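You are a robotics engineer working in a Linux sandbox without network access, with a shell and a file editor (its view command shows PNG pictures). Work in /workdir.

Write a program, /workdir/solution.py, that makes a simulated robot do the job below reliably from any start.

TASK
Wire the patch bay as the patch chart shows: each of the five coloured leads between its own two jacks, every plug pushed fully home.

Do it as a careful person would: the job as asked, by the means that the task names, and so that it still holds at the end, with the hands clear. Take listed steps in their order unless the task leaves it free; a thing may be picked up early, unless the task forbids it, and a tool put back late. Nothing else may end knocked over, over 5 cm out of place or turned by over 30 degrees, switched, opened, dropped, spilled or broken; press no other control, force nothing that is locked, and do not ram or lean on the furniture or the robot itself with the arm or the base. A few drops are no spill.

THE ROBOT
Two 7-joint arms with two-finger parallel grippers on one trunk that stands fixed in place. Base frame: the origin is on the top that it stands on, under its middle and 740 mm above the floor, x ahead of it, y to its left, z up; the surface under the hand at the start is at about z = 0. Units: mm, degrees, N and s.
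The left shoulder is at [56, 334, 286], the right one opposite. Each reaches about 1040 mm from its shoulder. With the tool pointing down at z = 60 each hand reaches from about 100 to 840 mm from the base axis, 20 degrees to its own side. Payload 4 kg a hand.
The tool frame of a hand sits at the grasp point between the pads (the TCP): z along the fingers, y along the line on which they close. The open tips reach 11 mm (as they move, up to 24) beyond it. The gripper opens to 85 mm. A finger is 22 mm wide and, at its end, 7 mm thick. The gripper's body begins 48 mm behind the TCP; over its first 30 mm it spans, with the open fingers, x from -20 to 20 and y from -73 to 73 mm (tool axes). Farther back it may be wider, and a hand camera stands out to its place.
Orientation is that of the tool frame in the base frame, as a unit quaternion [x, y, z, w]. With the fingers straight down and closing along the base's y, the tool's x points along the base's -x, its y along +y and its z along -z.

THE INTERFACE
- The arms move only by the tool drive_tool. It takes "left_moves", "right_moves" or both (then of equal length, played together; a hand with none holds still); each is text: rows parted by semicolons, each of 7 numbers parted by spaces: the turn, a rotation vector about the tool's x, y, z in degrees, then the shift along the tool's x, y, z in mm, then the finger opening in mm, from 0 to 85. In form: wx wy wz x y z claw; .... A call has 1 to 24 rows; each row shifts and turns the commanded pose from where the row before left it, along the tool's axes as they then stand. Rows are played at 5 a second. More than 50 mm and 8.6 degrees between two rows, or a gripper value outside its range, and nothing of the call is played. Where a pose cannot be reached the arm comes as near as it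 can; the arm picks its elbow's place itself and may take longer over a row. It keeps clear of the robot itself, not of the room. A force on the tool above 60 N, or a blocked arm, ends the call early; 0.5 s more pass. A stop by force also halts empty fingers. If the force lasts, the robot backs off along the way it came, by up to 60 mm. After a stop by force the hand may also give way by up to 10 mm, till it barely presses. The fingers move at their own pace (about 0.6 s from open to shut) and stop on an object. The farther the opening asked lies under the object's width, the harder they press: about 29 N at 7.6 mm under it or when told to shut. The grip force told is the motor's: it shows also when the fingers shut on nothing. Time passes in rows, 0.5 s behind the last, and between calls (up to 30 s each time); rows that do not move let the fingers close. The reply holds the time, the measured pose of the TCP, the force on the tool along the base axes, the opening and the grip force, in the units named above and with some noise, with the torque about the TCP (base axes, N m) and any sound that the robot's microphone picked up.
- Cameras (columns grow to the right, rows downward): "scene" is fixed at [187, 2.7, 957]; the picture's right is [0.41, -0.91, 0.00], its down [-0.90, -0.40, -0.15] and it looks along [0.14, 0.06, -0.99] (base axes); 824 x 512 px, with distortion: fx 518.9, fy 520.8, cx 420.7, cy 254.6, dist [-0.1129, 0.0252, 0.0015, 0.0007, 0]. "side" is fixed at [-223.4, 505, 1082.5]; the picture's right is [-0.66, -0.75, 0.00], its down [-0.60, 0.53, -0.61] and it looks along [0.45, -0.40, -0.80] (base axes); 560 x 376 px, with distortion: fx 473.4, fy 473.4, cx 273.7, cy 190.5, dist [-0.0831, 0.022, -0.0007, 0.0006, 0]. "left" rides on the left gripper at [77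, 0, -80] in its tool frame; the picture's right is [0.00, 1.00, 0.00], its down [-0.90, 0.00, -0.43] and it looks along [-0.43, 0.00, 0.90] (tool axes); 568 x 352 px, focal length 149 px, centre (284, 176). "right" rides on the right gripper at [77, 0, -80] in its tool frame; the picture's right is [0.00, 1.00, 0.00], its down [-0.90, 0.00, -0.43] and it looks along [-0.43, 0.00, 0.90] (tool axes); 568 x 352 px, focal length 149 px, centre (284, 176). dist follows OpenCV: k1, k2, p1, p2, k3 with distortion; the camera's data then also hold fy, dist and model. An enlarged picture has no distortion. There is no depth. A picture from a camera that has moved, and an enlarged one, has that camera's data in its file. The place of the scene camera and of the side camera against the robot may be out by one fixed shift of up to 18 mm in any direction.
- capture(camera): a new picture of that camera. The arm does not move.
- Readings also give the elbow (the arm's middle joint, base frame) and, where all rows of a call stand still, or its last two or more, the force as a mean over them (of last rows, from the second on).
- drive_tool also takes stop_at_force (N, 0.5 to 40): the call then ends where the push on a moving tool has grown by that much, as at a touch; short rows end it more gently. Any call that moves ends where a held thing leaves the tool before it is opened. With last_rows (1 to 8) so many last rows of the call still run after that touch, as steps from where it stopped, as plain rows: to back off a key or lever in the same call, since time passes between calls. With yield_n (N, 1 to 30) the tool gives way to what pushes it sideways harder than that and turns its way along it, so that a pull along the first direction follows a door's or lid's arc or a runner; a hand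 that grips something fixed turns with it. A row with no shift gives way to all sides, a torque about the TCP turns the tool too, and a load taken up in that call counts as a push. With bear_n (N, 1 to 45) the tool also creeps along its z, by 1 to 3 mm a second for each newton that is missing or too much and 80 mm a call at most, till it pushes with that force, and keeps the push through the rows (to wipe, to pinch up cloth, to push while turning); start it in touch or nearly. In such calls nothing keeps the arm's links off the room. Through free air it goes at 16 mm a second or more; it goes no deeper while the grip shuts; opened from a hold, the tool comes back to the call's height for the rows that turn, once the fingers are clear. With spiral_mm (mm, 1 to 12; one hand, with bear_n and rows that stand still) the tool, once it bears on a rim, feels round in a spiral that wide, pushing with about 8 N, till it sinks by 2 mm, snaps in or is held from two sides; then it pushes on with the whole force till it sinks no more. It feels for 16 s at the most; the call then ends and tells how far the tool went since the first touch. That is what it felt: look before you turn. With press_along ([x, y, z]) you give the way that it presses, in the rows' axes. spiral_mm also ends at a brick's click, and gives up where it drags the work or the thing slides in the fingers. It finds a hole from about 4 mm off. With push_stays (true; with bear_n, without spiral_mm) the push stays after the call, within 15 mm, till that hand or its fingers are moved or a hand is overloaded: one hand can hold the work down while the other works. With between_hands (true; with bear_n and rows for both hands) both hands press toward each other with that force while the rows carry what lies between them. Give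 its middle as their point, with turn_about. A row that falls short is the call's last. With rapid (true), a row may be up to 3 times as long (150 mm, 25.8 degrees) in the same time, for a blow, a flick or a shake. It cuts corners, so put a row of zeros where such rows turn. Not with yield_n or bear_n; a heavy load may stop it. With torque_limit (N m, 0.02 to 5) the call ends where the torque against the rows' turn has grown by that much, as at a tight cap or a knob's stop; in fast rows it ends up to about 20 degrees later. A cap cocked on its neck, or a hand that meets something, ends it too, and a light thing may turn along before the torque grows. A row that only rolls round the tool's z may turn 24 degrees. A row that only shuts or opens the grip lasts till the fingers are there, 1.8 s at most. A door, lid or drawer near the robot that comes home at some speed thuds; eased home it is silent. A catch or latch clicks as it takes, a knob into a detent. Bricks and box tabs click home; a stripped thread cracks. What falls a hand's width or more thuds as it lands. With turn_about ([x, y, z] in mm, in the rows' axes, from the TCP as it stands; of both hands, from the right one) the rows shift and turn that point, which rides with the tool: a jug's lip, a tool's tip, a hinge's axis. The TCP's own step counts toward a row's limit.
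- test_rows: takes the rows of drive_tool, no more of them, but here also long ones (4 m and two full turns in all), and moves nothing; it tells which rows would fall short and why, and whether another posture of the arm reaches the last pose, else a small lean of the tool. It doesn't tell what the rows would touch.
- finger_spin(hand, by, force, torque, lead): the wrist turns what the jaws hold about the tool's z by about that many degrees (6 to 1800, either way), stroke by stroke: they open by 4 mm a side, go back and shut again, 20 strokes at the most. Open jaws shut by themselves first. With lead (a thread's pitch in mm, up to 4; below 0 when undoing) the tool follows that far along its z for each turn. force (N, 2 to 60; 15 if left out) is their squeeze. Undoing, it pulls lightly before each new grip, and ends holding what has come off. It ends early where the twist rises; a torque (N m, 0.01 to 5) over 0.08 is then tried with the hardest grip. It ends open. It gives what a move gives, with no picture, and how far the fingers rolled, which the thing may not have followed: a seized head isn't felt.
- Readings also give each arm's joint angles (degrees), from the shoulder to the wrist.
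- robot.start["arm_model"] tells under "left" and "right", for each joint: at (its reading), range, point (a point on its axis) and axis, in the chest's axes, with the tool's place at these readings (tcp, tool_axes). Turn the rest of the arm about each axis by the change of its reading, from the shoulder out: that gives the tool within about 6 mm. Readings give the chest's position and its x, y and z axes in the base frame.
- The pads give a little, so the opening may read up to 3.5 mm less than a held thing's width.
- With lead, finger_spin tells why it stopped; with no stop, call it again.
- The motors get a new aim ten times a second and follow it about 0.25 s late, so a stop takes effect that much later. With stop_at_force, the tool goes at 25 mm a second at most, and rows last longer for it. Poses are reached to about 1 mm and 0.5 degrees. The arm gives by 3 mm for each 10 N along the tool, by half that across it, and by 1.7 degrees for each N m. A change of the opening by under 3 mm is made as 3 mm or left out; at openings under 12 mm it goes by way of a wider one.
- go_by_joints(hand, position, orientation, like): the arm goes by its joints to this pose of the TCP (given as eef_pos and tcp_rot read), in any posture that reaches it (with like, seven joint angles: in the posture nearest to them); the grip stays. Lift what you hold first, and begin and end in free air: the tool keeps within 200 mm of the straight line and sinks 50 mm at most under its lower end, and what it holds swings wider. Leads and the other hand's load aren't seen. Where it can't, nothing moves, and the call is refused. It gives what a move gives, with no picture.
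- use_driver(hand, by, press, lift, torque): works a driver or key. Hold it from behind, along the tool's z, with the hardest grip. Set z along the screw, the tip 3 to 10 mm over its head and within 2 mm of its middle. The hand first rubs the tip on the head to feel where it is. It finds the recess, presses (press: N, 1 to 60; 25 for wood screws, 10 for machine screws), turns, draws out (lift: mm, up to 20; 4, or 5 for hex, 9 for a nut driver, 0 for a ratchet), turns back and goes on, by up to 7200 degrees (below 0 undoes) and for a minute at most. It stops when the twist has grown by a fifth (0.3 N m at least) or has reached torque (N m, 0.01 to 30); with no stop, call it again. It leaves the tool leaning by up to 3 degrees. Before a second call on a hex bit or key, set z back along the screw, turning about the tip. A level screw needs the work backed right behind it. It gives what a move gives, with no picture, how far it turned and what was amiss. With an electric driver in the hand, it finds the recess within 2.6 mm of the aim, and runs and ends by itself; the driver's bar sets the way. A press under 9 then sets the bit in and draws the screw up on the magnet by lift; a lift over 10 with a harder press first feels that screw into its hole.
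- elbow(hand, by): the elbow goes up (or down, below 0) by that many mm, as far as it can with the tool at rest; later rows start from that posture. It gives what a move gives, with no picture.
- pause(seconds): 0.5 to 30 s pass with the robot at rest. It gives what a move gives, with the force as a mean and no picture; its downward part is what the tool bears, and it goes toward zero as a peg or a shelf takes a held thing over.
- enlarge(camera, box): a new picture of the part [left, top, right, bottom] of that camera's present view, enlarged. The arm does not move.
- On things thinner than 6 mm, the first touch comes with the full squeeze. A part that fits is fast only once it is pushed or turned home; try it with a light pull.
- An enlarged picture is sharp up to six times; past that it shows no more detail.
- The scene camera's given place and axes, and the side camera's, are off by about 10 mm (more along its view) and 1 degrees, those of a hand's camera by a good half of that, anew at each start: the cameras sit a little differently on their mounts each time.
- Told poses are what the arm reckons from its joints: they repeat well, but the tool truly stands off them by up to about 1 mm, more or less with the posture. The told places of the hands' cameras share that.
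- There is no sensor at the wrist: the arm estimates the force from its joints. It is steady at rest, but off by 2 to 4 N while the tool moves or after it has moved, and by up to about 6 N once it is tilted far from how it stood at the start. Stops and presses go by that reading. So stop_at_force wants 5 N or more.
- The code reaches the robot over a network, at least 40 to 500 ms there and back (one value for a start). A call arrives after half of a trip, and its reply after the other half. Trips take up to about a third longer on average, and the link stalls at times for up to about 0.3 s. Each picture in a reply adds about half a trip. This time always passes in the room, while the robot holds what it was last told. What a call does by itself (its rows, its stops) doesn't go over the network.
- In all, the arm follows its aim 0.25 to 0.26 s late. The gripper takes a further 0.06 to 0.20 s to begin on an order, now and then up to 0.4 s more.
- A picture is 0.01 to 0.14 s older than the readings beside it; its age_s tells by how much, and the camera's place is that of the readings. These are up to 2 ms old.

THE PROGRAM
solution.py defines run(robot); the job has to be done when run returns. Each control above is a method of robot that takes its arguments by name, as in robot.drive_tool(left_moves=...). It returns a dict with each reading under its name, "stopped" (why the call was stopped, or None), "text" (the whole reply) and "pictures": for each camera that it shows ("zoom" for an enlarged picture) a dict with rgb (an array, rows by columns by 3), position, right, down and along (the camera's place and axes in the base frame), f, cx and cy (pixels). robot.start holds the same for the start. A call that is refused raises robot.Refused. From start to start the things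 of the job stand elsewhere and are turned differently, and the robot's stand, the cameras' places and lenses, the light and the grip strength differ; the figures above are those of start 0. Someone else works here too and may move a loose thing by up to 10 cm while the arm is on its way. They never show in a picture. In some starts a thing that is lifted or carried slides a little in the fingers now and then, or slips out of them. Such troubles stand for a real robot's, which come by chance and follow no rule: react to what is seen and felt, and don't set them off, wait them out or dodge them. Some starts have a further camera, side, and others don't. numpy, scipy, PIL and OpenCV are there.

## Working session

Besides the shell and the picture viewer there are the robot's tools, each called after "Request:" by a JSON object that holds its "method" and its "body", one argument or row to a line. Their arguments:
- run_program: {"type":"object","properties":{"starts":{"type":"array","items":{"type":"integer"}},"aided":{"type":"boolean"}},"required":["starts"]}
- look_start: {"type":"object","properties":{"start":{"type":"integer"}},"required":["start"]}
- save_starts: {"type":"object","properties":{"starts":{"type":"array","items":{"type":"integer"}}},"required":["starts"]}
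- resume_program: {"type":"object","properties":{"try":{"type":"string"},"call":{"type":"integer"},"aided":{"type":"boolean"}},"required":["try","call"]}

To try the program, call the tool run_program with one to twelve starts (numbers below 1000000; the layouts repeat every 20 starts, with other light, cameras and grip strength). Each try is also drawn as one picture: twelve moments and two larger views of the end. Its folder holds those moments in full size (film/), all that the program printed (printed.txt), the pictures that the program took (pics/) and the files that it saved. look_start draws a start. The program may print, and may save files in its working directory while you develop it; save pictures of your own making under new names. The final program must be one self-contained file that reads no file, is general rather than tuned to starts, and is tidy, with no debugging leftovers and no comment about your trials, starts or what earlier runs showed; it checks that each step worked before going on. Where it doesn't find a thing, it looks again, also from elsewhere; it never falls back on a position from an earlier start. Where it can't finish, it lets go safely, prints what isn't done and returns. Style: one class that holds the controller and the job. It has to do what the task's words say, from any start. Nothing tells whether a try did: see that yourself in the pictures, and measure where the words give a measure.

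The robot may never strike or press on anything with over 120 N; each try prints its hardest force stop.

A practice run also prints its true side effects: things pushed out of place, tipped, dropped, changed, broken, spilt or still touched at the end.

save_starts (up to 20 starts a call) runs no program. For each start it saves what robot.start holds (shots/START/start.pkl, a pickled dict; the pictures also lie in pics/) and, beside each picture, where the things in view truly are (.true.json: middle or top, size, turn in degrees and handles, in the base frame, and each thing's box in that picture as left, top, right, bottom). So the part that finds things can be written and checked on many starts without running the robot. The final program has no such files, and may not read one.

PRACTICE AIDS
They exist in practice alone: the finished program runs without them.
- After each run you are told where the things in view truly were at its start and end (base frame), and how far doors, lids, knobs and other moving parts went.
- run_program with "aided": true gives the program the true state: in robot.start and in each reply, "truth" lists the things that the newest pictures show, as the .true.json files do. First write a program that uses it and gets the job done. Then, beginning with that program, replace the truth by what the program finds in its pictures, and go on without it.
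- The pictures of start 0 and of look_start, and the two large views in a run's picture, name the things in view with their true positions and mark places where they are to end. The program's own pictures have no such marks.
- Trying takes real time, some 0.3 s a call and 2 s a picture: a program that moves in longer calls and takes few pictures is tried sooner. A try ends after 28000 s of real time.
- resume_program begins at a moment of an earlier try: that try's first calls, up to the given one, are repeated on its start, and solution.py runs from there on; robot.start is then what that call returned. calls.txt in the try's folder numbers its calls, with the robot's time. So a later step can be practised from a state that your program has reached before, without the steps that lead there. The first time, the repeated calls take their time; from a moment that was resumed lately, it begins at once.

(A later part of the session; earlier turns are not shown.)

```bash
cd /workdir && cat src/z_dev.py build.sh dev.py ed.py x1.py; ./build.sh; wc -l solution.py
```

```text
import pickle, time, functools, traceback
np.set_printoptions(precision=1, suppress=True, linewidth=200)
MAX_PLACES = 15


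class Proxy:
    def __init__(self, robot):
        self._r = robot; self.start = robot.start; self.Refused = robot.Refused; self.n = 0; self.zooms = 0; self.truth = None; self.t = 0
    def __getattr__(self, name):
        def call(**kw):
            self.n += 1
            r = getattr(self._r, name)(**kw)
            self.t = r.get("t", self.t); self.truth = r.get("truth", self.truth)
            if name == "enlarge": self.zooms += 1
            if r.get("stopped") and "stop_at_force" not in kw: print("    !! call", self.n, r["stopped"])
            if "heard" in r["text"] and "snap" not in r["text"]: print("    !! call", self.n, r["text"][r["text"].index("heard"):][:60])
            return r
        return call


class Dev(PatchBayJob):
    pics = []
    places = 0
    STATE = "openings parked active casts print_map mounts bay chart wiring seated loose desk".split()
    def say(self, *a): print(f"[{self.robot.n} t{self.robot.t:.0f} r{time.time()-self.t0:.0f}]", *a, flush=True)
    def true_plugs(self, colour):
        return [t for t in self.robot.truth or [] if t["name"] == colour + " plug"]
    def photograph(self, hand, points, radius):
        p = super().photograph(hand, points, radius)
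        self.pics.append(dict(p, rgb=None, zoom=self.robot.zooms, call=self.robot.n, hand=hand, tool=self.tool(hand), truth=self.robot.truth, bay=self.bay.copy(), tag=getattr(self, "tag", None)))
        self.tag = None
        return p
    def calibrate(self, hand):
        ok = super().calibrate(hand); self.say("calib", hand, ok, "res", getattr(self, "last_quality", None), np.round(self.mounts.get(hand, 0), 2).tolist(), self.bay); return ok
    def survey(self, target, *a):
        ok = super().survey(target, *a)
        self.say("survey", self.active, self.in_bay(target)[:2], ok, " ".join(k[0] + str(np.r_[self.in_bay(p[:3]) + UP * BAY_TOP, wrap(p[3] - self.bay[2]), p[4]].round().astype(int).tolist()).replace(" ", "") for k, v in self.loose.items() for p in v)); return ok
    def place_one(self, colour):
        self.states[self.robot.n] = pickle.dumps({k: getattr(self, k) for k in self.STATE})
        self.places += 1
        if self.places > MAX_PLACES: raise RuntimeError("dev cap")
        self.say("PLACE", colour); super().place_one(colour)
    def take(self, plan, colour):
        self.say(" take", plan["hand"], "jack", plan.get("jack"), "cost %.1f" % plan["cost"], "angle", plan["grasp"]["hold"][3], "roll", plan["grasp"]["roll"], "head %.0f>%.0f" % (plan["route"][3][3], plan["route"][-1][3]), "top %.0f" % plan["route"][5][2], "swing" * (plan["swing"] is not None), self.in_bay(plan["place"][:3])[:2] if "place" in plan else "")
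        g = super().take(plan, colour)
        if g is None: self.say("  TAKE FAILED", self.readings[plan["hand"] + "_opening"], self.loose[colour], self.readings["stopped"])
        return g
    def measure_hold(self, hand, colour, hold):
        self.tag = ("hold", colour, hold); h = super().measure_hold(hand, colour, hold)
        place, axes = self.tool(hand); tr = ""
        for t in self.true_plugs(colour):
            c = (np.array(t["centre"]) - place) @ axes
            if np.linalg.norm(c) < 60: tr = ("true", t.get("tilt"), "dcentre", held_point(h, 10) - c)
        self.say("  hold", h - hold, "%.2f" % self.last_hold[2], "tilt %.1f" % np.degrees(np.arccos(-(axes @ hold_way(h))[2])), *tr); return h
    def line_up(self, hand, colour, jack, hold):
        r = super().line_up(hand, colour, jack, hold); self.say("  lined up" if r[1] is not None else "  LINE UP FAILED", jack, self.bay, np.array(self.last_quality[:2] if isinstance(self.last_quality, tuple) else self.last_quality).round(2).tolist()); return r
    def enter(self, hand, hold, home, offsets):
        r = super().enter(hand, hold, home, offsets)
        if r is None or np.abs(r - home).max() > 0: self.say("  ENTER", "MISSED" if r is None else ((r - home)[:3] @ turned(home[3]))[:2], self.readings[hand + "_contact_force"])
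        return r
    def push_home(self, hand, home):
        r = super().push_home(hand, home); self.say("  push" if r else "  PUSH FAILED", np.array(self.last_push), self.readings[hand + "_contact_force"]); return r
    def lay_down(self, hand, *a): r = super().lay_down(hand, *a); self.say("  LAID DOWN", r, self.in_bay(self.tool(hand)[0])); return r
    def regrip(self, *a): r = super().regrip(*a); self.say("  REGRIP", r); return r
    def look_for_bay(self, hand):
        old = self.bay.copy(); r = super().look_for_bay(hand)
        if not r or np.abs(self.bay - old).max() > 4: self.say("  BAY", r, self.bay - old, "%.2f" % self.last_quality)
        return r


def resumed(robot, name, call):
    J = Dev.__new__(Dev); P = Proxy(robot); now = robot.start
    P.start = pickle.load(open(f"/workdir/runs/{name}/log.pkl", "rb")).get("start") or pickle.load(open(f"/workdir/shots/{name.split('start')[1]}/start.pkl", "rb"))
    J.__init__(P); J.readings = now; P.n = call; J.t0 = time.time(); J.pics = []; J.states = {}
    states = pickle.load(open(f"/workdir/runs/{name}/log.pkl", "rb"))["states"]
    for k, v in pickle.loads(states[max(c for c in states if c <= call)]).items(): setattr(J, k, v)
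    return J


def finish(J, todo):
    try:
        todo()
    except Exception:
        print(traceback.format_exc()[-900:] if "dev cap" not in traceback.format_exc() else "DEV CAP")
    pickle.dump({"pics": J.pics, "states": J.states, "start": J.robot.start}, open("log.pkl", "wb"))
    J.say("END seated", len(J.seated), "places", J.places)


def run(robot):
    J = Dev(Proxy(robot)); J.t0 = time.time(); J.pics = []; J.states = {}
    finish(J, J.run)
#!/bin/sh
cat src/[a-y]_*.py src/z_dev.py $1 > solution.py && python -c "import solution"
import pickle,json,glob,time,sys,types,os
src=''.join(open(f).read() for f in sorted(glob.glob('/workdir/src/[a-y]_*.py')))
exec(compile(src,'solution','exec'))
from PIL import Image
def load(p):
    d=json.load(open(p+'.json')); d={k:(np.array(v) if isinstance(v,list) else v) for k,v in d.items()}
    d['rgb']=np.array(Image.open(p+'.png').convert('RGB')); return d
def truth(i):
    th={}
    for f in sorted(glob.glob(f'/workdir/shots/{i}/pics/*.true.json')):
        for t in json.load(open(f))['things']: th[(t['name'],tuple(t['centre']))]=t
    return list(th.values())
def job(i):
    s=pickle.load(open(f'/workdir/shots/{i%20}/start.pkl','rb')); return PatchBayJob(types.SimpleNamespace(start=s))
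np.set_printoptions(precision=2,suppress=True,linewidth=160)
def runlog(name):
    d=glob.glob(f'/workdir/runs/{name}*')[0] if not os.path.isdir(f'/workdir/runs/{name}') else f'/workdir/runs/{name}'
    L=pickle.load(open(d+'/log.pkl','rb')); fs=sorted(glob.glob(d+'/pics/*_zoom.png'),key=lambda f:int(os.path.basename(f).split('_')[0]))
    for p in L['pics']: p['file']=fs[p['zoom']-1] if p['zoom']<=len(fs) else None
    return L
def rgb(p):
    if p['rgb'] is None: p['rgb']=np.array(Image.open(p['file']).convert('RGB'))
    return p
def montage(ims,cols,w=480,labels=None,out='/workdir/v/a.png'):
    h=int(w*352/568); T=[]
    for k,im in enumerate(ims):
        c=cv2.resize(np.ascontiguousarray(im[...,::-1]),(w,h),interpolation=cv2.INTER_AREA if w<568 else cv2.INTER_CUBIC)
        if labels: cv2.putText(c,str(labels[k]),(4,14),0,0.5,(0,255,255),1)
        T.append(c)
    while len(T)%cols: T.append(np.zeros_like(T[0]))
    cv2.imwrite(out,np.vstack([np.hstack(T[i:i+cols]) for i in range(0,len(T),cols)]))
def show(name,calls,cols=4,w=480):
    P=[p for p in runlog(name)['pics'] if p['call'] in calls and p['file']]
    montage([rgb(p)['rgb'] for p in P],cols,w,[p['call'] for p in P])
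def sub(f,old,new,cnt=1):
    f='/workdir/src/'+f; s=open(f).read(); assert old in s,(f,old); open(f,'w').write(s.replace(old,new) if cnt==0 else s.replace(old,new,cnt))
def between(f,a,b,new):
    f='/workdir/src/'+f; s=open(f).read(); i=s.index(a); j=s.index(b,i) if b else len(s); open(f,'w').write(s[:i]+new+s[j:])


def run(robot):
    J = resumed(robot, "011_start3", 53)
    def todo():
        hand = "left"; J.openings[hand] = 0.0
        def snap(label):
            place, axes = J.tool(hand)
            J.readings = J.robot.pause(seconds=0.6)
            J.photograph(hand, place, 200.0)
            print(label, J.stance(hand), J.readings[hand + "_contact_force"], J.readings[hand + "_opening"], [(t["centre"], t["yaw"], t.get("tilt")) for t in J.robot.truth if t["name"] in ("green plug", "patch bay")])
        snap("seated")
        for k in range(9):
            J.drive(hand, [" ".join(map(str, [0, 0, 0, *(J.tool(hand)[1].T @ UP * 2.5), 0]))]); print(J.readings["text"][-100:] if "heard" in J.readings["text"] else "", end="")
            snap(k)
    finish(J, todo)
1617 solution.py
```

Request:
{"method": "run_program", "body": {
  "starts": [3,0],
  "aided": true
}}

```text
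start 3: the program ran to its end; ended at 1084 s after 581 calls; force stops 0; side effects: none; picture: runs/014_start3/film.png
truly, at the start (base frame, mm): red patch lead middle [367.0, 328.0, 3.0]; red plug middle [245.0, 336.0, 7.0], turned -84.0 degrees; red plug middle [249.0, 296.0, 7.0], turned -84.0 degrees; yellow patch lead middle [367.0, -161.0, 3.0]; yellow plug middle [248.0, -136.0, 7.0], turned -93.0 degrees; yellow plug middle [246.0, -175.0, 7.0], turned -93.0 degrees; blue patch lead middle [259.0, -231.0, 3.0]; blue plug middle [144.0, -191.0, 7.0], turned -100.0 degrees; blue plug middle [137.0, -231.0, 7.0], turned -100.0 degrees; green patch lead middle [414.0, 123.0, 3.0]; green plug middle [370.0, 9.0, 7.0], turned -11.0 degrees; green plug middle [410.0, 1.0, 7.0], turned -11.0 degrees; white patch lead middle [321.0, 250.0, 3.0]; white plug middle [199.0, 257.0, 7.0], turned -84.0 degrees; white plug middle [204.0, 217.0, 7.0], turned -84.0 degrees; patch chart middle [586.0, 69.0, 133.0], turned -91.0 degrees
truly, at the end (base frame, mm): red patch lead middle [185.0, 55.0, 135.0]; red plug middle [221.0, -18.0, 60.0], turned 178.0 degrees; red plug middle [248.0, 143.0, 60.0], turned 131.0 degrees; yellow patch lead middle [366.0, -164.0, 3.0]; yellow plug middle [247.0, -159.0, 7.0], turned -83.0 degrees; yellow plug middle [246.0, -175.0, 7.0], turned -93.0 degrees; blue patch lead middle [221.0, 25.0, 118.0]; blue plug middle [258.0, 66.0, 60.0], turned -59.0 degrees; blue plug middle [206.0, 98.0, 60.0], turned -101.0 degrees; green patch lead middle [208.0, 95.0, 114.0]; green plug middle [211.0, 59.0, 60.0], turned 2.0 degrees; green plug middle [263.0, 27.0, 60.0], turned -10.0 degrees; white patch lead middle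 [185.0, 33.0, 119.0]; white plug middle [253.0, 105.0, 60.0], turned -119.0 degrees; white plug middle [226.0, -56.0, 60.0], turned 58.0 degrees; patch bay middle [237.0, 43.0, 27.0], turned -82.0 degrees
 [-3.5, -1.7, 2.9]
[396 t781 r1256]   LAID DOWN True [ 17.4 137.6 -23.6]
[398 t785 r1262]   REGRIP None
[405 t794 r1278] survey left [ 17.3 136. ] True r[28,125,9,43,-8] y[201,-8,8,-92,2] y[218,-13,7,-99,-1]
[405 t794 r1278] PLACE red
[405 t794 r1279]  take left jack 10 cost 6.4 angle 55.0 roll -12.0 head -38>-7 top 270 swing 
[418 t819 r1314]   hold [-0.4  0.1 -1.1  0.6  0.7] 1.49 tilt 1.3 true 2 dcentre [-0.1 -0.1  0.1]
[419 t819 r1317]   lined up 10 [238.1  43.1 -82.2] [0.42, 0.77]
[423 t828 r1332]   push [ 1.  -0.7 13.5] [1.7, 1.4, 9.5]
[425 t832 r1336] PLACE yellow
[428 t841 r1347]  take right jack 5 cost 5.6 angle 45.0 roll 0.0 head 179>8 top 270 swing 
[435 t853 r1358]   TAKE FAILED 23.7 [] None
[442 t863 r1367] survey right [217.9  -9.6] True 
[442 t863 r1367] PLACE yellow
[447 t868 r1373] survey right [ 0.5 -1.7] True 
[452 t876 r1382] survey right [ 39.9 128. ] True 
[457 t883 r1390] survey right [   1.5 -150.7] True 
[462 t890 r1397] survey right [-188.4  105.4] True 
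[468 t897 r1408]   BAY False [0. 0. 0.] 0.19
[468 t897 r1408] survey right [226.4 -45.2] True 
[474 t908 r1419] survey right [-222.7  -42.7] True 
[480 t915 r1427] survey right [-177.6 -171.8] True 
[486 t922 r1440]   BAY False [0. 0. 0.] 0.05
[486 t922 r1441] survey right [ 182.4 -172.1] True 
[491 t932 r1451] survey right [227.7 107.2] True 
[497 t940 r1464]   BAY False [0. 0. 0.] 0.11
[497 t940 r1465] survey right [  -4.5 -281.5] True 
[505 t962 r1490]   BAY False [0. 0. 0.] 0.23
[505 t962 r1491] survey left [-383.1  -29.3] True 
[512 t977 r1509]   BAY False [0. 0. 0.] 0.18
[512 t977 r1510] survey left [376.9 -33.6] True 
[512 t977 r1511] PLACE yellow
[517 t989 r1522] survey left [ 4.2 -1.1] True 
[522 t996 r1532] survey left [ 42.7 128.8] True 
[527 t1003 r1540] survey left [   5.4 -150.7] True 
[533 t1010 r1551]   BAY False [0. 0. 0.] 0.17
[533 t1010 r1551] survey left [-186.3  108. ] True 
[539 t1020 r1562] survey left [227.9 -38.8] True 
[545 t1028 r1574]   BAY False [0. 0. 0.] 0.17
[545 t1028 r1574] survey left [-222.1  -42.1] True 
[551 t1038 r1584] survey left [-173.2 -172.6] True 
[557 t1044 r1593] survey left [ 184.5 -169.6] True 
[562 t1051 r1600] survey left [232.5 111.2] True 
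[568 t1058 r1611] survey left [   6.4 -280.3] True 
[574 t1065 r1625]   BAY False [0. 0. 0.] 0.18
[574 t1065 r1625] survey left [385.  -28.2] True 
[581 t1083 r1643]   BAY False [0. 0. 0.] 0.24
[581 t1083 r1643] survey left [-374.9  -32.4] True 
DEV CAP
[581 t1083 r1644] END seated 8 places 16

start 0: the program ran to its end; ended at 1263 s after 725 calls; force stops 0; side effects: none; picture: runs/014_start0/film.png
truly, at the start (base frame, mm): red patch lead middle [388.0, 320.0, 3.0]; red plug middle [269.0, 342.0, 7.0], turned -91.0 degrees; red plug middle [268.0, 302.0, 7.0], turned -91.0 degrees; yellow patch lead middle [241.0, -40.0, 3.0]; yellow plug middle [135.0, -101.0, 7.0], turned -51.0 degrees; yellow plug middle [161.0, -132.0, 7.0], turned -52.0 degrees; blue patch lead middle [389.0, -238.0, 3.0]; blue plug middle [269.0, -214.0, 7.0], turned -92.0 degrees; blue plug middle [268.0, -254.0, 7.0], turned -92.0 degrees; green patch lead middle [419.0, 118.0, 3.0]; green plug middle [399.0, -2.0, 7.0], turned 0.0 degrees; green plug middle [439.0, -2.0, 7.0], turned 0.0 degrees; white patch lead middle [228.0, 190.0, 3.0]; white plug middle [172.0, 159.0, 7.0], turned -108.0 degrees; white plug middle [159.0, 121.0, 7.0], turned -108.0 degrees; patch chart middle [609.0, -27.0, 133.0], turned -89.0 degrees
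truly, at the end (base frame, mm): red patch lead middle [275.0, 60.0, 118.0]; red plug middle [313.0, 138.0, 60.0], turned 158.0 degrees; red plug middle [289.0, -24.0, 60.0], turned -37.0 degrees; yellow patch lead middle [345.0, 145.0, 73.0]; yellow plug middle [405.0, 24.0, 7.0], turned -169.0 degrees; yellow plug middle [265.0, 131.0, 60.0], turned -33.0 degrees; blue patch lead middle [316.0, 130.0, 80.0]; blue plug middle [271.0, 92.0, 60.0], turned 53.0 degrees; blue plug middle [325.0, 61.0, 60.0], turned 145.0 degrees; green patch lead middle [255.0, 11.0, 108.0]; green plug middle [277.0, 53.0, 60.0], turned 16.0 degrees; green plug middle [330.0, 22.0, 60.0], turned 8.0 degrees; white patch lead middle [297.0, 27.0, 97.0]; white plug middle [295.0, -62.0, 60.0], turned -115.0 degrees; white plug middle [319.0, 99.0, 60.0], turned 110.0 degrees
cost 4.0 angle 55.0 roll -6.0 head 73>-156 top 270  
[577 t1002 r1838]   BAY False [0. 0. 0.] 0.13
[584 t1023 r1882]   hold [ 1.4  0.3 -1.6 -2.7 -0. ] 1.58 tilt 3.0 true 3 dcentre [0.1 0.7 0. ]
[585 t1023 r1885]   lined up 10 [302.8  38.3 -81.4] [0.49, 0.76]
[589 t1031 r1912]   push [ 1.  -0.  20.3] [-0.2, 2.8, 13.5]
[591 t1036 r1922] PLACE yellow
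[591 t1036 r1927]  take left jack 5 cost 5.8 angle 55.0 roll 0.0 head -141>39 top 270  
[597 t1046 r1944]   BAY False [0. 0. 0.] 0.11
[604 t1065 r1995]   hold [  2.8  -1.8  -7.3 -30.4   1.9] 0.85 tilt 30.7 true 104 dcentre [-4.7 -1.4 -1.7]
[607 t1068 r2005]   hold [ 9.2 -1.1 -0.7  2.2  4.2] 0.91 tilt 32.8 true 135 dcentre [6.4 0.3 2.3]
[610 t1071 r2015]   hold [-1.  -1.1 -0.3  0.4 -1.6] 0.87 tilt 6.1 true 102 dcentre [-4.8 -1.6  1.9]
[611 t1071 r2018]   lined up 5 [303.1  37.7 -81. ] [0.26, 0.82]
[616 t1080 r2036]   push [ 0.  -1.3 19.7] [-0.5, 2.4, 12.8]
[623 t1091 r2059] survey left [121.7 -84.7] True y[192,-107,8,-32,2]
[623 t1091 r2059] PLACE yellow
[623 t1091 r2061]  take left jack 6 cost 4.7 angle 66.0 roll 0.0 head -113>69 top 261  
[629 t1102 r2076]   BAY False [0. 0. 0.] 0.10
[636 t1121 r2118]   hold [-0.3 -1.2  0.1  5.5  0.3] 1.42 tilt 5.3 true 8 dcentre [ 0.3 -0.9  1.4]
[637 t1121 r2121]   lined up 6 [303.   38.7 -81.5] [0.36, 0.73]
[645 t1133 r2153]   ENTER [-3.  0.] [-4.2, 0.9, 0.5]
[647 t1136 r2165]   PUSH FAILED [0.  5.6 0. ] [-3.9, 4.0, 0.0]
[649 t1138 r2174]   hold [-0.2 -1.2 -0.2  4.8 -0.4] 1.51 tilt 0.7 true 1 dcentre [-0.3 -0.8  1.3]
[650 t1138 r2177]   lined up 6 [303.2  38.3 -81.6] [0.34, 0.7]
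[665 t1157 r2227]   ENTER MISSED [0.4, 1.9, -1.2]
[667 t1159 r2235]   hold [-0.7 -1.1 -0.5  4.6  0. ] 1.49 tilt 0.7 true 2 dcentre [-0.5 -1.1  1.3]
[668 t1159 r2238]   lined up 6 [303.2  38.2 -81.6] [0.34, 0.7]
[680 t1174 r2283]   ENTER MISSED [-1.0, 2.0, -1.4]
[684 t1186 r2314]   LAID DOWN True [  69.8 -151.1  -26.1]
[687 t1190 r2325]   REGRIP [ 0.9  0.  22.2 66.   0. ]
[690 t1197 r2344]   hold [-0.1 -1.5  0.2  0.5 -0.4] 1.58 tilt 0.9 true 2 dcentre [-0.8 -1.6  0.8]
[691 t1197 r2349]   lined up 6 [302.3  38.3 -81.6] [0.3, 0.68]
[699 t1209 r2380]   ENTER [-3.  0.] [-2.7, 2.2, 0.0]
[702 t1212 r2392]   PUSH FAILED [0.  8.  5.3] [-2.3, 5.5, 2.2]
[704 t1214 r2400]   hold [-0.4 -1.2 -0.5  1.8 -1.1] 1.61 tilt 1.3 true 2 dcentre [ 0.1 -1.3 -0.4]
[705 t1214 r2403]   lined up 6 [302.7  38.5 -81.5] [0.31, 0.68]
[709 t1222 r2423]   push [ 1.  -1.1 18.1] [-3.0, -0.9, 9.6]
[725 t1263 r2467] END seated 10 places 12
```

```bash
cd /workdir && cat runs/014_start3/printed.txt | cut -c1-260
```

```text
[27 t78 r85] calib left True res 0.3513167320445518 [9.32, 6.03, 4.8, -0.18, 0.06, -0.05] [239.1  42.9 -82.6]
[44 t126 r139] calib right True res 0.2357060593755221 [0.69, 3.54, -4.29, 1.13, 0.5, -0.59] [238.   42.4 -82.4]
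[51 t139 r166] survey right [222.6 -37.1] True g[40,130,8,-18,3] g[55,164,13,156,-13] b[259,-123,8,-106,-2] b[222,-112,7,-106,-1] y[217,-9,8,-99,2] y[178,-3,8,-99,4]
[56 t160 r185] survey right [-223.9  -41.4] True g[41,131,7,-15,-1] g[59,160,13,156,-13] b[263,-127,8,-106,-2] b[225,-116,7,-106,-1] w[-216,-1,8,-90,-3] w[-176,-2,8,-90,-2] r[-249,53,8,-91,4] r[-288,54,8,89,-3] y[221,-13,8,-99,2] y[182,-7,8,-99,4]
[56 t160 r185] PLACE green
[56 t160 r186]  take right jack 3 cost 1.9 angle 45.0 roll 0.0 head 73>98 top 197  
[63 t173 r201]   TAKE FAILED 23.7 [array([372.5,  17. ,   7.1, 258.9,  -0.2]), array([411.3,   9.4,   7.3, 258.4,  -0.8])] None
[63 t173 r201] PLACE green
[64 t183 r212]  take left jack 3 cost 2.0 angle 45.0 roll 0.0 head -102>-98 top 197 swing 
[78 t211 r248]   hold [ 0.4 -0.4  1.5 -1.4 -0.4] 1.41 tilt 1.7 true 1 dcentre [-1.1  0.1  0.1]
[79 t211 r250]   lined up 3 [239.   42.6 -82.7] [0.83, 0.93]
[83 t220 r265]   push [ 1.  -0.9 16.3] [-2.9, -0.5, 10.3]
[92 t233 r292] survey left [ 39.7 107.6] True g[1,83,30,44,-36] b[263,-127,8,-105,-2] b[225,-115,7,-106,-1] w[-177,-3,7,-93,-1] w[93,-15,72,-77,-56] r[-250,52,8,-91,4] r[-289,52,8,90,-3] y[220,-13,8,-98,2] y[181,-6,8,-98,4]
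[92 t233 r292] PLACE green
[92 t233 r294]  take left jack 8 cost 2.0 angle 45.0 roll -54.0 head 0>37 top 197  
[103 t265 r324]   TAKE FAILED 22.9 [array([321.5,  51.5,  29.2, 322.2, -35.5])] None
[103 t265 r324] PLACE green
[103 t265 r325]  take left jack 8 cost 2.2 angle 45.0 roll -54.0 head 1>37 top 197  
[109 t270 r334]   TAKE FAILED 22.9 [array([323. ,  22.3,  29.8, 312.8, -36.3])] None
[109 t270 r334] PLACE green
[109 t270 r335]  take left jack 8 cost 2.6 angle 45.0 roll -60.0 head -1>37 top 197  
[121 t291 r373]   hold [ 0.8  1.4  5.  -2.4  2.6] 1.48 tilt 3.8 true 4 dcentre [ 0.3  1.4 -0.1]
[122 t291 r376]   lined up 8 [239.7  43.2 -82.6] [0.72, 0.9]
[126 t300 r393]   push [ 1.  -2.  13.7] [0.4, -2.3, 7.0]
[128 t304 r398] PLACE blue
[129 t314 r413]  take right jack 7 cost 4.3 angle 45.0 roll 0.0 head 172>172 top 270 swing 
[142 t339 r449]   hold [ 0.4 -0.8  0.9  0.  -0.8] 1.42 tilt 0.5 true 0 dcentre [ 0.3 -1.3  0.4]
[143 t339 r453]   lined up 7 [236.4  42.6 -82.4] [0.69, 0.77]
[147 t347 r473]   push [ 1.  -0.9 14.4] [3.4, -3.1, 8.3]
[156 t360 r501] survey right [ 68.1 -74.4] True b[151,23,38,-38,-50] w[-177,0,7,-93,-1] r[-249,55,8,-91,4] r[-289,55,8,89,-3] y[218,-10,7,-98,-1] y[181,-4,7,-99,0]
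[156 t360 r501] PLACE blue
[156 t360 r502]  take right jack 2 cost 2.5 angle 45.0 roll -42.0 head -86>-7 top 270  
[169 t391 r547]   hold [ 8.6  1.5 10.   8.   1.3] 1.22 tilt 8.2 true 16 dcentre [-2.1  0.8  3.4]
[170 t391 r549]   LINE UP FAILED 2 [239.7  42.4 -82.4] 0.61
[173 t402 r568]   LAID DOWN True [-19.5 163.9 -23. ]
[176 t407 r579]   REGRIP [-3.2  0.  22.8 45.   0. ]
[180 t416 r598]   hold [ 7.1  1.   6.  -7.5 -0.8] 1.38 tilt 7.5 true 8 dcentre [-1.   0.6  2.5]
[181 t416 r600]   lined up 2 [239.9  42.2 -82.4] [0.65, 0.54]
[189 t428 r622]   ENTER [-3. -0.] [1.5, -0.7, 0.2]
[191 t432 r629]   PUSH FAILED [ 0.   4.4 -0.4] [1.4, -3.1, -0.4]
[193 t434 r635]   hold [ 7.   0.5  5.6 -7.1 -0.9] 1.42 tilt 0.6 true 1 dcentre [-1.1  0.5  2.2]
[194 t434 r637]   lined up 2 [239.3  42.4 -82.4] [0.62, 0.45]
[199 t443 r651]   PUSH FAILED [ 0.  16.3  8.7] [-1.8, -0.6, 6.5]
[201 t445 r658]   hold [ 6.4  0.8  6.7 -7.8 -0.6] 1.42 tilt 0.5 true 2 dcentre [-1.4  0.4  3. ]
[202 t445 r661]   lined up 2 [239.6  42.4 -82.4] [0.64, 0.45]
[207 t455 r675]   ENTER [-2.5 -2.5] [0.2, 3.0, -1.0]
[210 t459 r683]   push [ 1.  -2.9 15.4] [-0.1, 2.2, 11.5]
[212 t463 r687] PLACE white
[212 t463 r688]  take right jack 11 cost 5.8 angle 66.0 roll 6.0 head -176>-397 top 270  
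[226 t493 r731]   hold [-0.   0.7  1.6  1.7 -0.7] 1.65 tilt 1.8 true 2 dcentre [0.6 0.6 0.5]
[227 t493 r734]   lined up 11 [239.7  40.5 -82.6] [0.48, 0.79]
[235 t506 r757]   ENTER [-3. -0.] [0.9, 1.3, -1.8]
[237 t510 r764]   push [ 1.  -2.1 10.9] [-0.2, -3.5, 8.4]
[246 t523 r782] survey right [-24.6  -4.6] True w[0,120,20,89,-23] r[-250,54,8,-91,4] r[-289,54,8,90,-3] y[200,-6,8,-92,2] y[217,-11,7,-98,-1]
[246 t523 r782] PLACE white
[246 t523 r783]  take right jack 1 cost 1.8 angle 55.0 roll 0.0 head 6>-8 top 270  
[252 t534 r794]   BAY False [0. 0. 0.] 0.18
[258 t550 r819]   hold [ 1.3  1.2  1.4  0.6 -1. ] 1.59 tilt 1.4 true 1 dcentre [0.7 0.8 0.5]
[259 t550 r822]   lined up 1 [240.9  42.8 -82.3] [0.52, 0.61]
[267 t563 r843]   ENTER [-3.  0.] [1.9, -0.4, -0.6]
[269 t567 r849]   PUSH FAILED [ 0.   3.3 -4.4] [4.0, -4.2, -4.4]
[271 t569 r854]   hold [0.9 0.9 1.5 1.2 0.1] 1.70 tilt 1.1 true 2 dcentre [-0.1  0.6  1.3]
[272 t569 r856]   lined up 1 [240.5  43.4 -81.7] [0.49, 0.63]
[287 t590 r889]   ENTER MISSED [2.9, 0.0, -2.3]
[289 t592 r895]   hold [ 0.7  1.   1.6  1.  -0.2] 1.65 tilt 0.6 true 1 dcentre [-0.2  0.5  0.3]
[290 t592 r896]   lined up 1 [240.   43.3 -81.8] [0.52, 0.63]
[295 t601 r909]   ENTER [-2.5 -2.5] [1.4, 2.1, 0.5]
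[297 t604 r916]   push [ 1.  -1.6  8.7] [2.4, 4.8, 5.9]
[299 t608 r919] PLACE red
[300 t618 r933]  take left jack 0 cost 4.9 angle 55.0 roll 0.0 head -174>-292 top 270  
[307 t630 r943]   BAY True [-0.5  4.  -0.7] 0.50
[314 t645 r970]   hold [ 1.8  1.1  1.4 -0.4 -1.2] 1.41 tilt 1.3 true 1 dcentre [-0.7  0.8  0.6]
[315 t645 r973]   lined up 0 [239.2  44.  -82. ] [0.56, 0.82]
[324 t660 r996]   ENTER MISSED [1.4, -2.1, -1.9]
[326 t662 r1003]   hold [ 0.9  0.5  0.9 -1.7 -0.2] 1.62 tilt 1.6 true 2 dcentre [-0.3  2.  -0.5]
[327 t662 r1006]   lined up 0 [239.1  43.9 -82. ] [0.6, 0.82]
[331 t671 r1020]   push [ 1.  -0.9 16.7] [-0.6, 0.7, 8.5]
[338 t682 r1037] survey left [-235.8   51.8] True r[-74,80,37,130,-48] y[201,-9,8,-92,2] y[218,-14,7,-99,-1]
[338 t682 r1037] PLACE red
[338 t682 r1039]  take left jack 10 cost 4.4 angle 45.0 roll 48.0 head 8>-157 top 270 swing 
[345 t697 r1054]   BAY False [0. 0. 0.] 0.25
[352 t717 r1087]   hold [-1.6  0.4  2.4 -3.9 -1.4] 1.30 tilt 4.1 true 3 dcentre [-1.2  0.4  1.5]
[353 t717 r1090]   lined up 10 [237.7  43.2 -82.2] [0.51, 0.66]
[358 t727 r1114]   PUSH FAILED [ 0.  10.7 10.4] [1.4, 0.7, 8.1]
[360 t729 r1123]   hold [-2.3  0.6  2.7  4.5 -0.3] 1.37 tilt 8.8 true 2 dcentre [-1.1  0.7  0.9]
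[361 t729 r1125]   lined up 10 [237.8  43.3 -82.1] [0.56, 0.62]
[376 t750 r1183]   ENTER MISSED [-2.2, -0.2, 2.1]
[378 t752 r1191]   hold [-1.7  0.6  2.8  1.8 -0.2] 1.37 tilt 2.7 true 11 dcentre [-0.7  0.3  0.8]
[379 t752 r1193]   lined up 10 [237.6  43.1 -82.2] [0.5, 0.64]
[391 t770 r1234]   ENTER MISSED [-3.5, -1.7, 2.9]
[396 t781 r1256]   LAID DOWN True [ 17.4 137.6 -23.6]
[398 t785 r1262]   REGRIP None
[405 t794 r1278] survey left [ 17.3 136. ] True r[28,125,9,43,-8] y[201,-8,8,-92,2] y[218,-13,7,-99,-1]
[405 t794 r1278] PLACE red
[405 t794 r1279]  take left jack 10 cost 6.4 angle 55.0 roll -12.0 head -38>-7 top 270 swing 
[418 t819 r1314]   hold [-0.4  0.1 -1.1  0.6  0.7] 1.49 tilt 1.3 true 2 dcentre [-0.1 -0.1  0.1]
[419 t819 r1317]   lined up 10 [238.1  43.1 -82.2] [0.42, 0.77]
[423 t828 r1332]   push [ 1.  -0.7 13.5] [1.7, 1.4, 9.5]
[425 t832 r1336] PLACE yellow
[428 t841 r1347]  take right jack 5 cost 5.6 angle 45.0 roll 0.0 head 179>8 top 270 swing 
[435 t853 r1358]   TAKE FAILED 23.7 [] None
[442 t863 r1367] survey right [217.9  -9.6] True 
[442 t863 r1367] PLACE yellow
[447 t868 r1373] survey right [ 0.5 -1.7] True 
[452 t876 r1382] survey right [ 39.9 128. ] True 
[457 t883 r1390] survey right [   1.5 -150.7] True 
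[462 t890 r1397] survey right [-188.4  105.4] True 
[468 t897 r1408]   BAY False [0. 0. 0.] 0.19
[468 t897 r1408] survey right [226.4 -45.2] True 
[474 t908 r1419] survey right [-222.7  -42.7] True 
[480 t915 r1427] survey right [-177.6 -171.8] True 
[486 t922 r1440]   BAY False [0. 0. 0.] 0.05
[486 t922 r1441] survey right [ 182.4 -172.1] True 
[491 t932 r1451] survey right [227.7 107.2] True 
[497 t940 r1464]   BAY False [0. 0. 0.] 0.11
[497 t940 r1465] survey right [  -4.5 -281.5] True 
[505 t962 r1490]   BAY False [0. 0. 0.] 0.23
[505 t962 r1491] survey left [-383.1  -29.3] True 
[512 t977 r1509]   BAY False [0. 0. 0.] 0.18
[512 t977 r1510] survey left [376.9 -33.6] True 
[512 t977 r1511] PLACE yellow
[517 t989 r1522] survey left [ 4.2 -1.1] True 
[522 t996 r1532] survey left [ 42.7 128.8] True 
[527 t1003 r1540] survey left [   5.4 -150.7] True 
[533 t1010 r1551]   BAY False [0. 0. 0.] 0.17
[533 t1010 r1551] survey left [-186.3  108. ] True 
[539 t1020 r1562] survey left [227.9 -38.8] True 
[545 t1028 r1574]   BAY False [0. 0. 0.] 0.17
[545 t1028 r1574] survey left [-222.1  -42.1] True 
[551 t1038 r1584] survey left [-173.2 -172.6] True 
[557 t1044 r1593] survey left [ 184.5 -169.6] True 
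[562 t1051 r1600] survey left [232.5 111.2] True 
[568 t1058 r1611] survey left [   6.4 -280.3] True 
[574 t1065 r1625]   BAY False [0. 0. 0.] 0.18
[574 t1065 r1625] survey left [385.  -28.2] True 
[581 t1083 r1643]   BAY False [0. 0. 0.] 0.24
[581 t1083 r1643] survey left [-374.9  -32.4] True 
DEV CAP
[581 t1083 r1644] END seated 8 places 16
```

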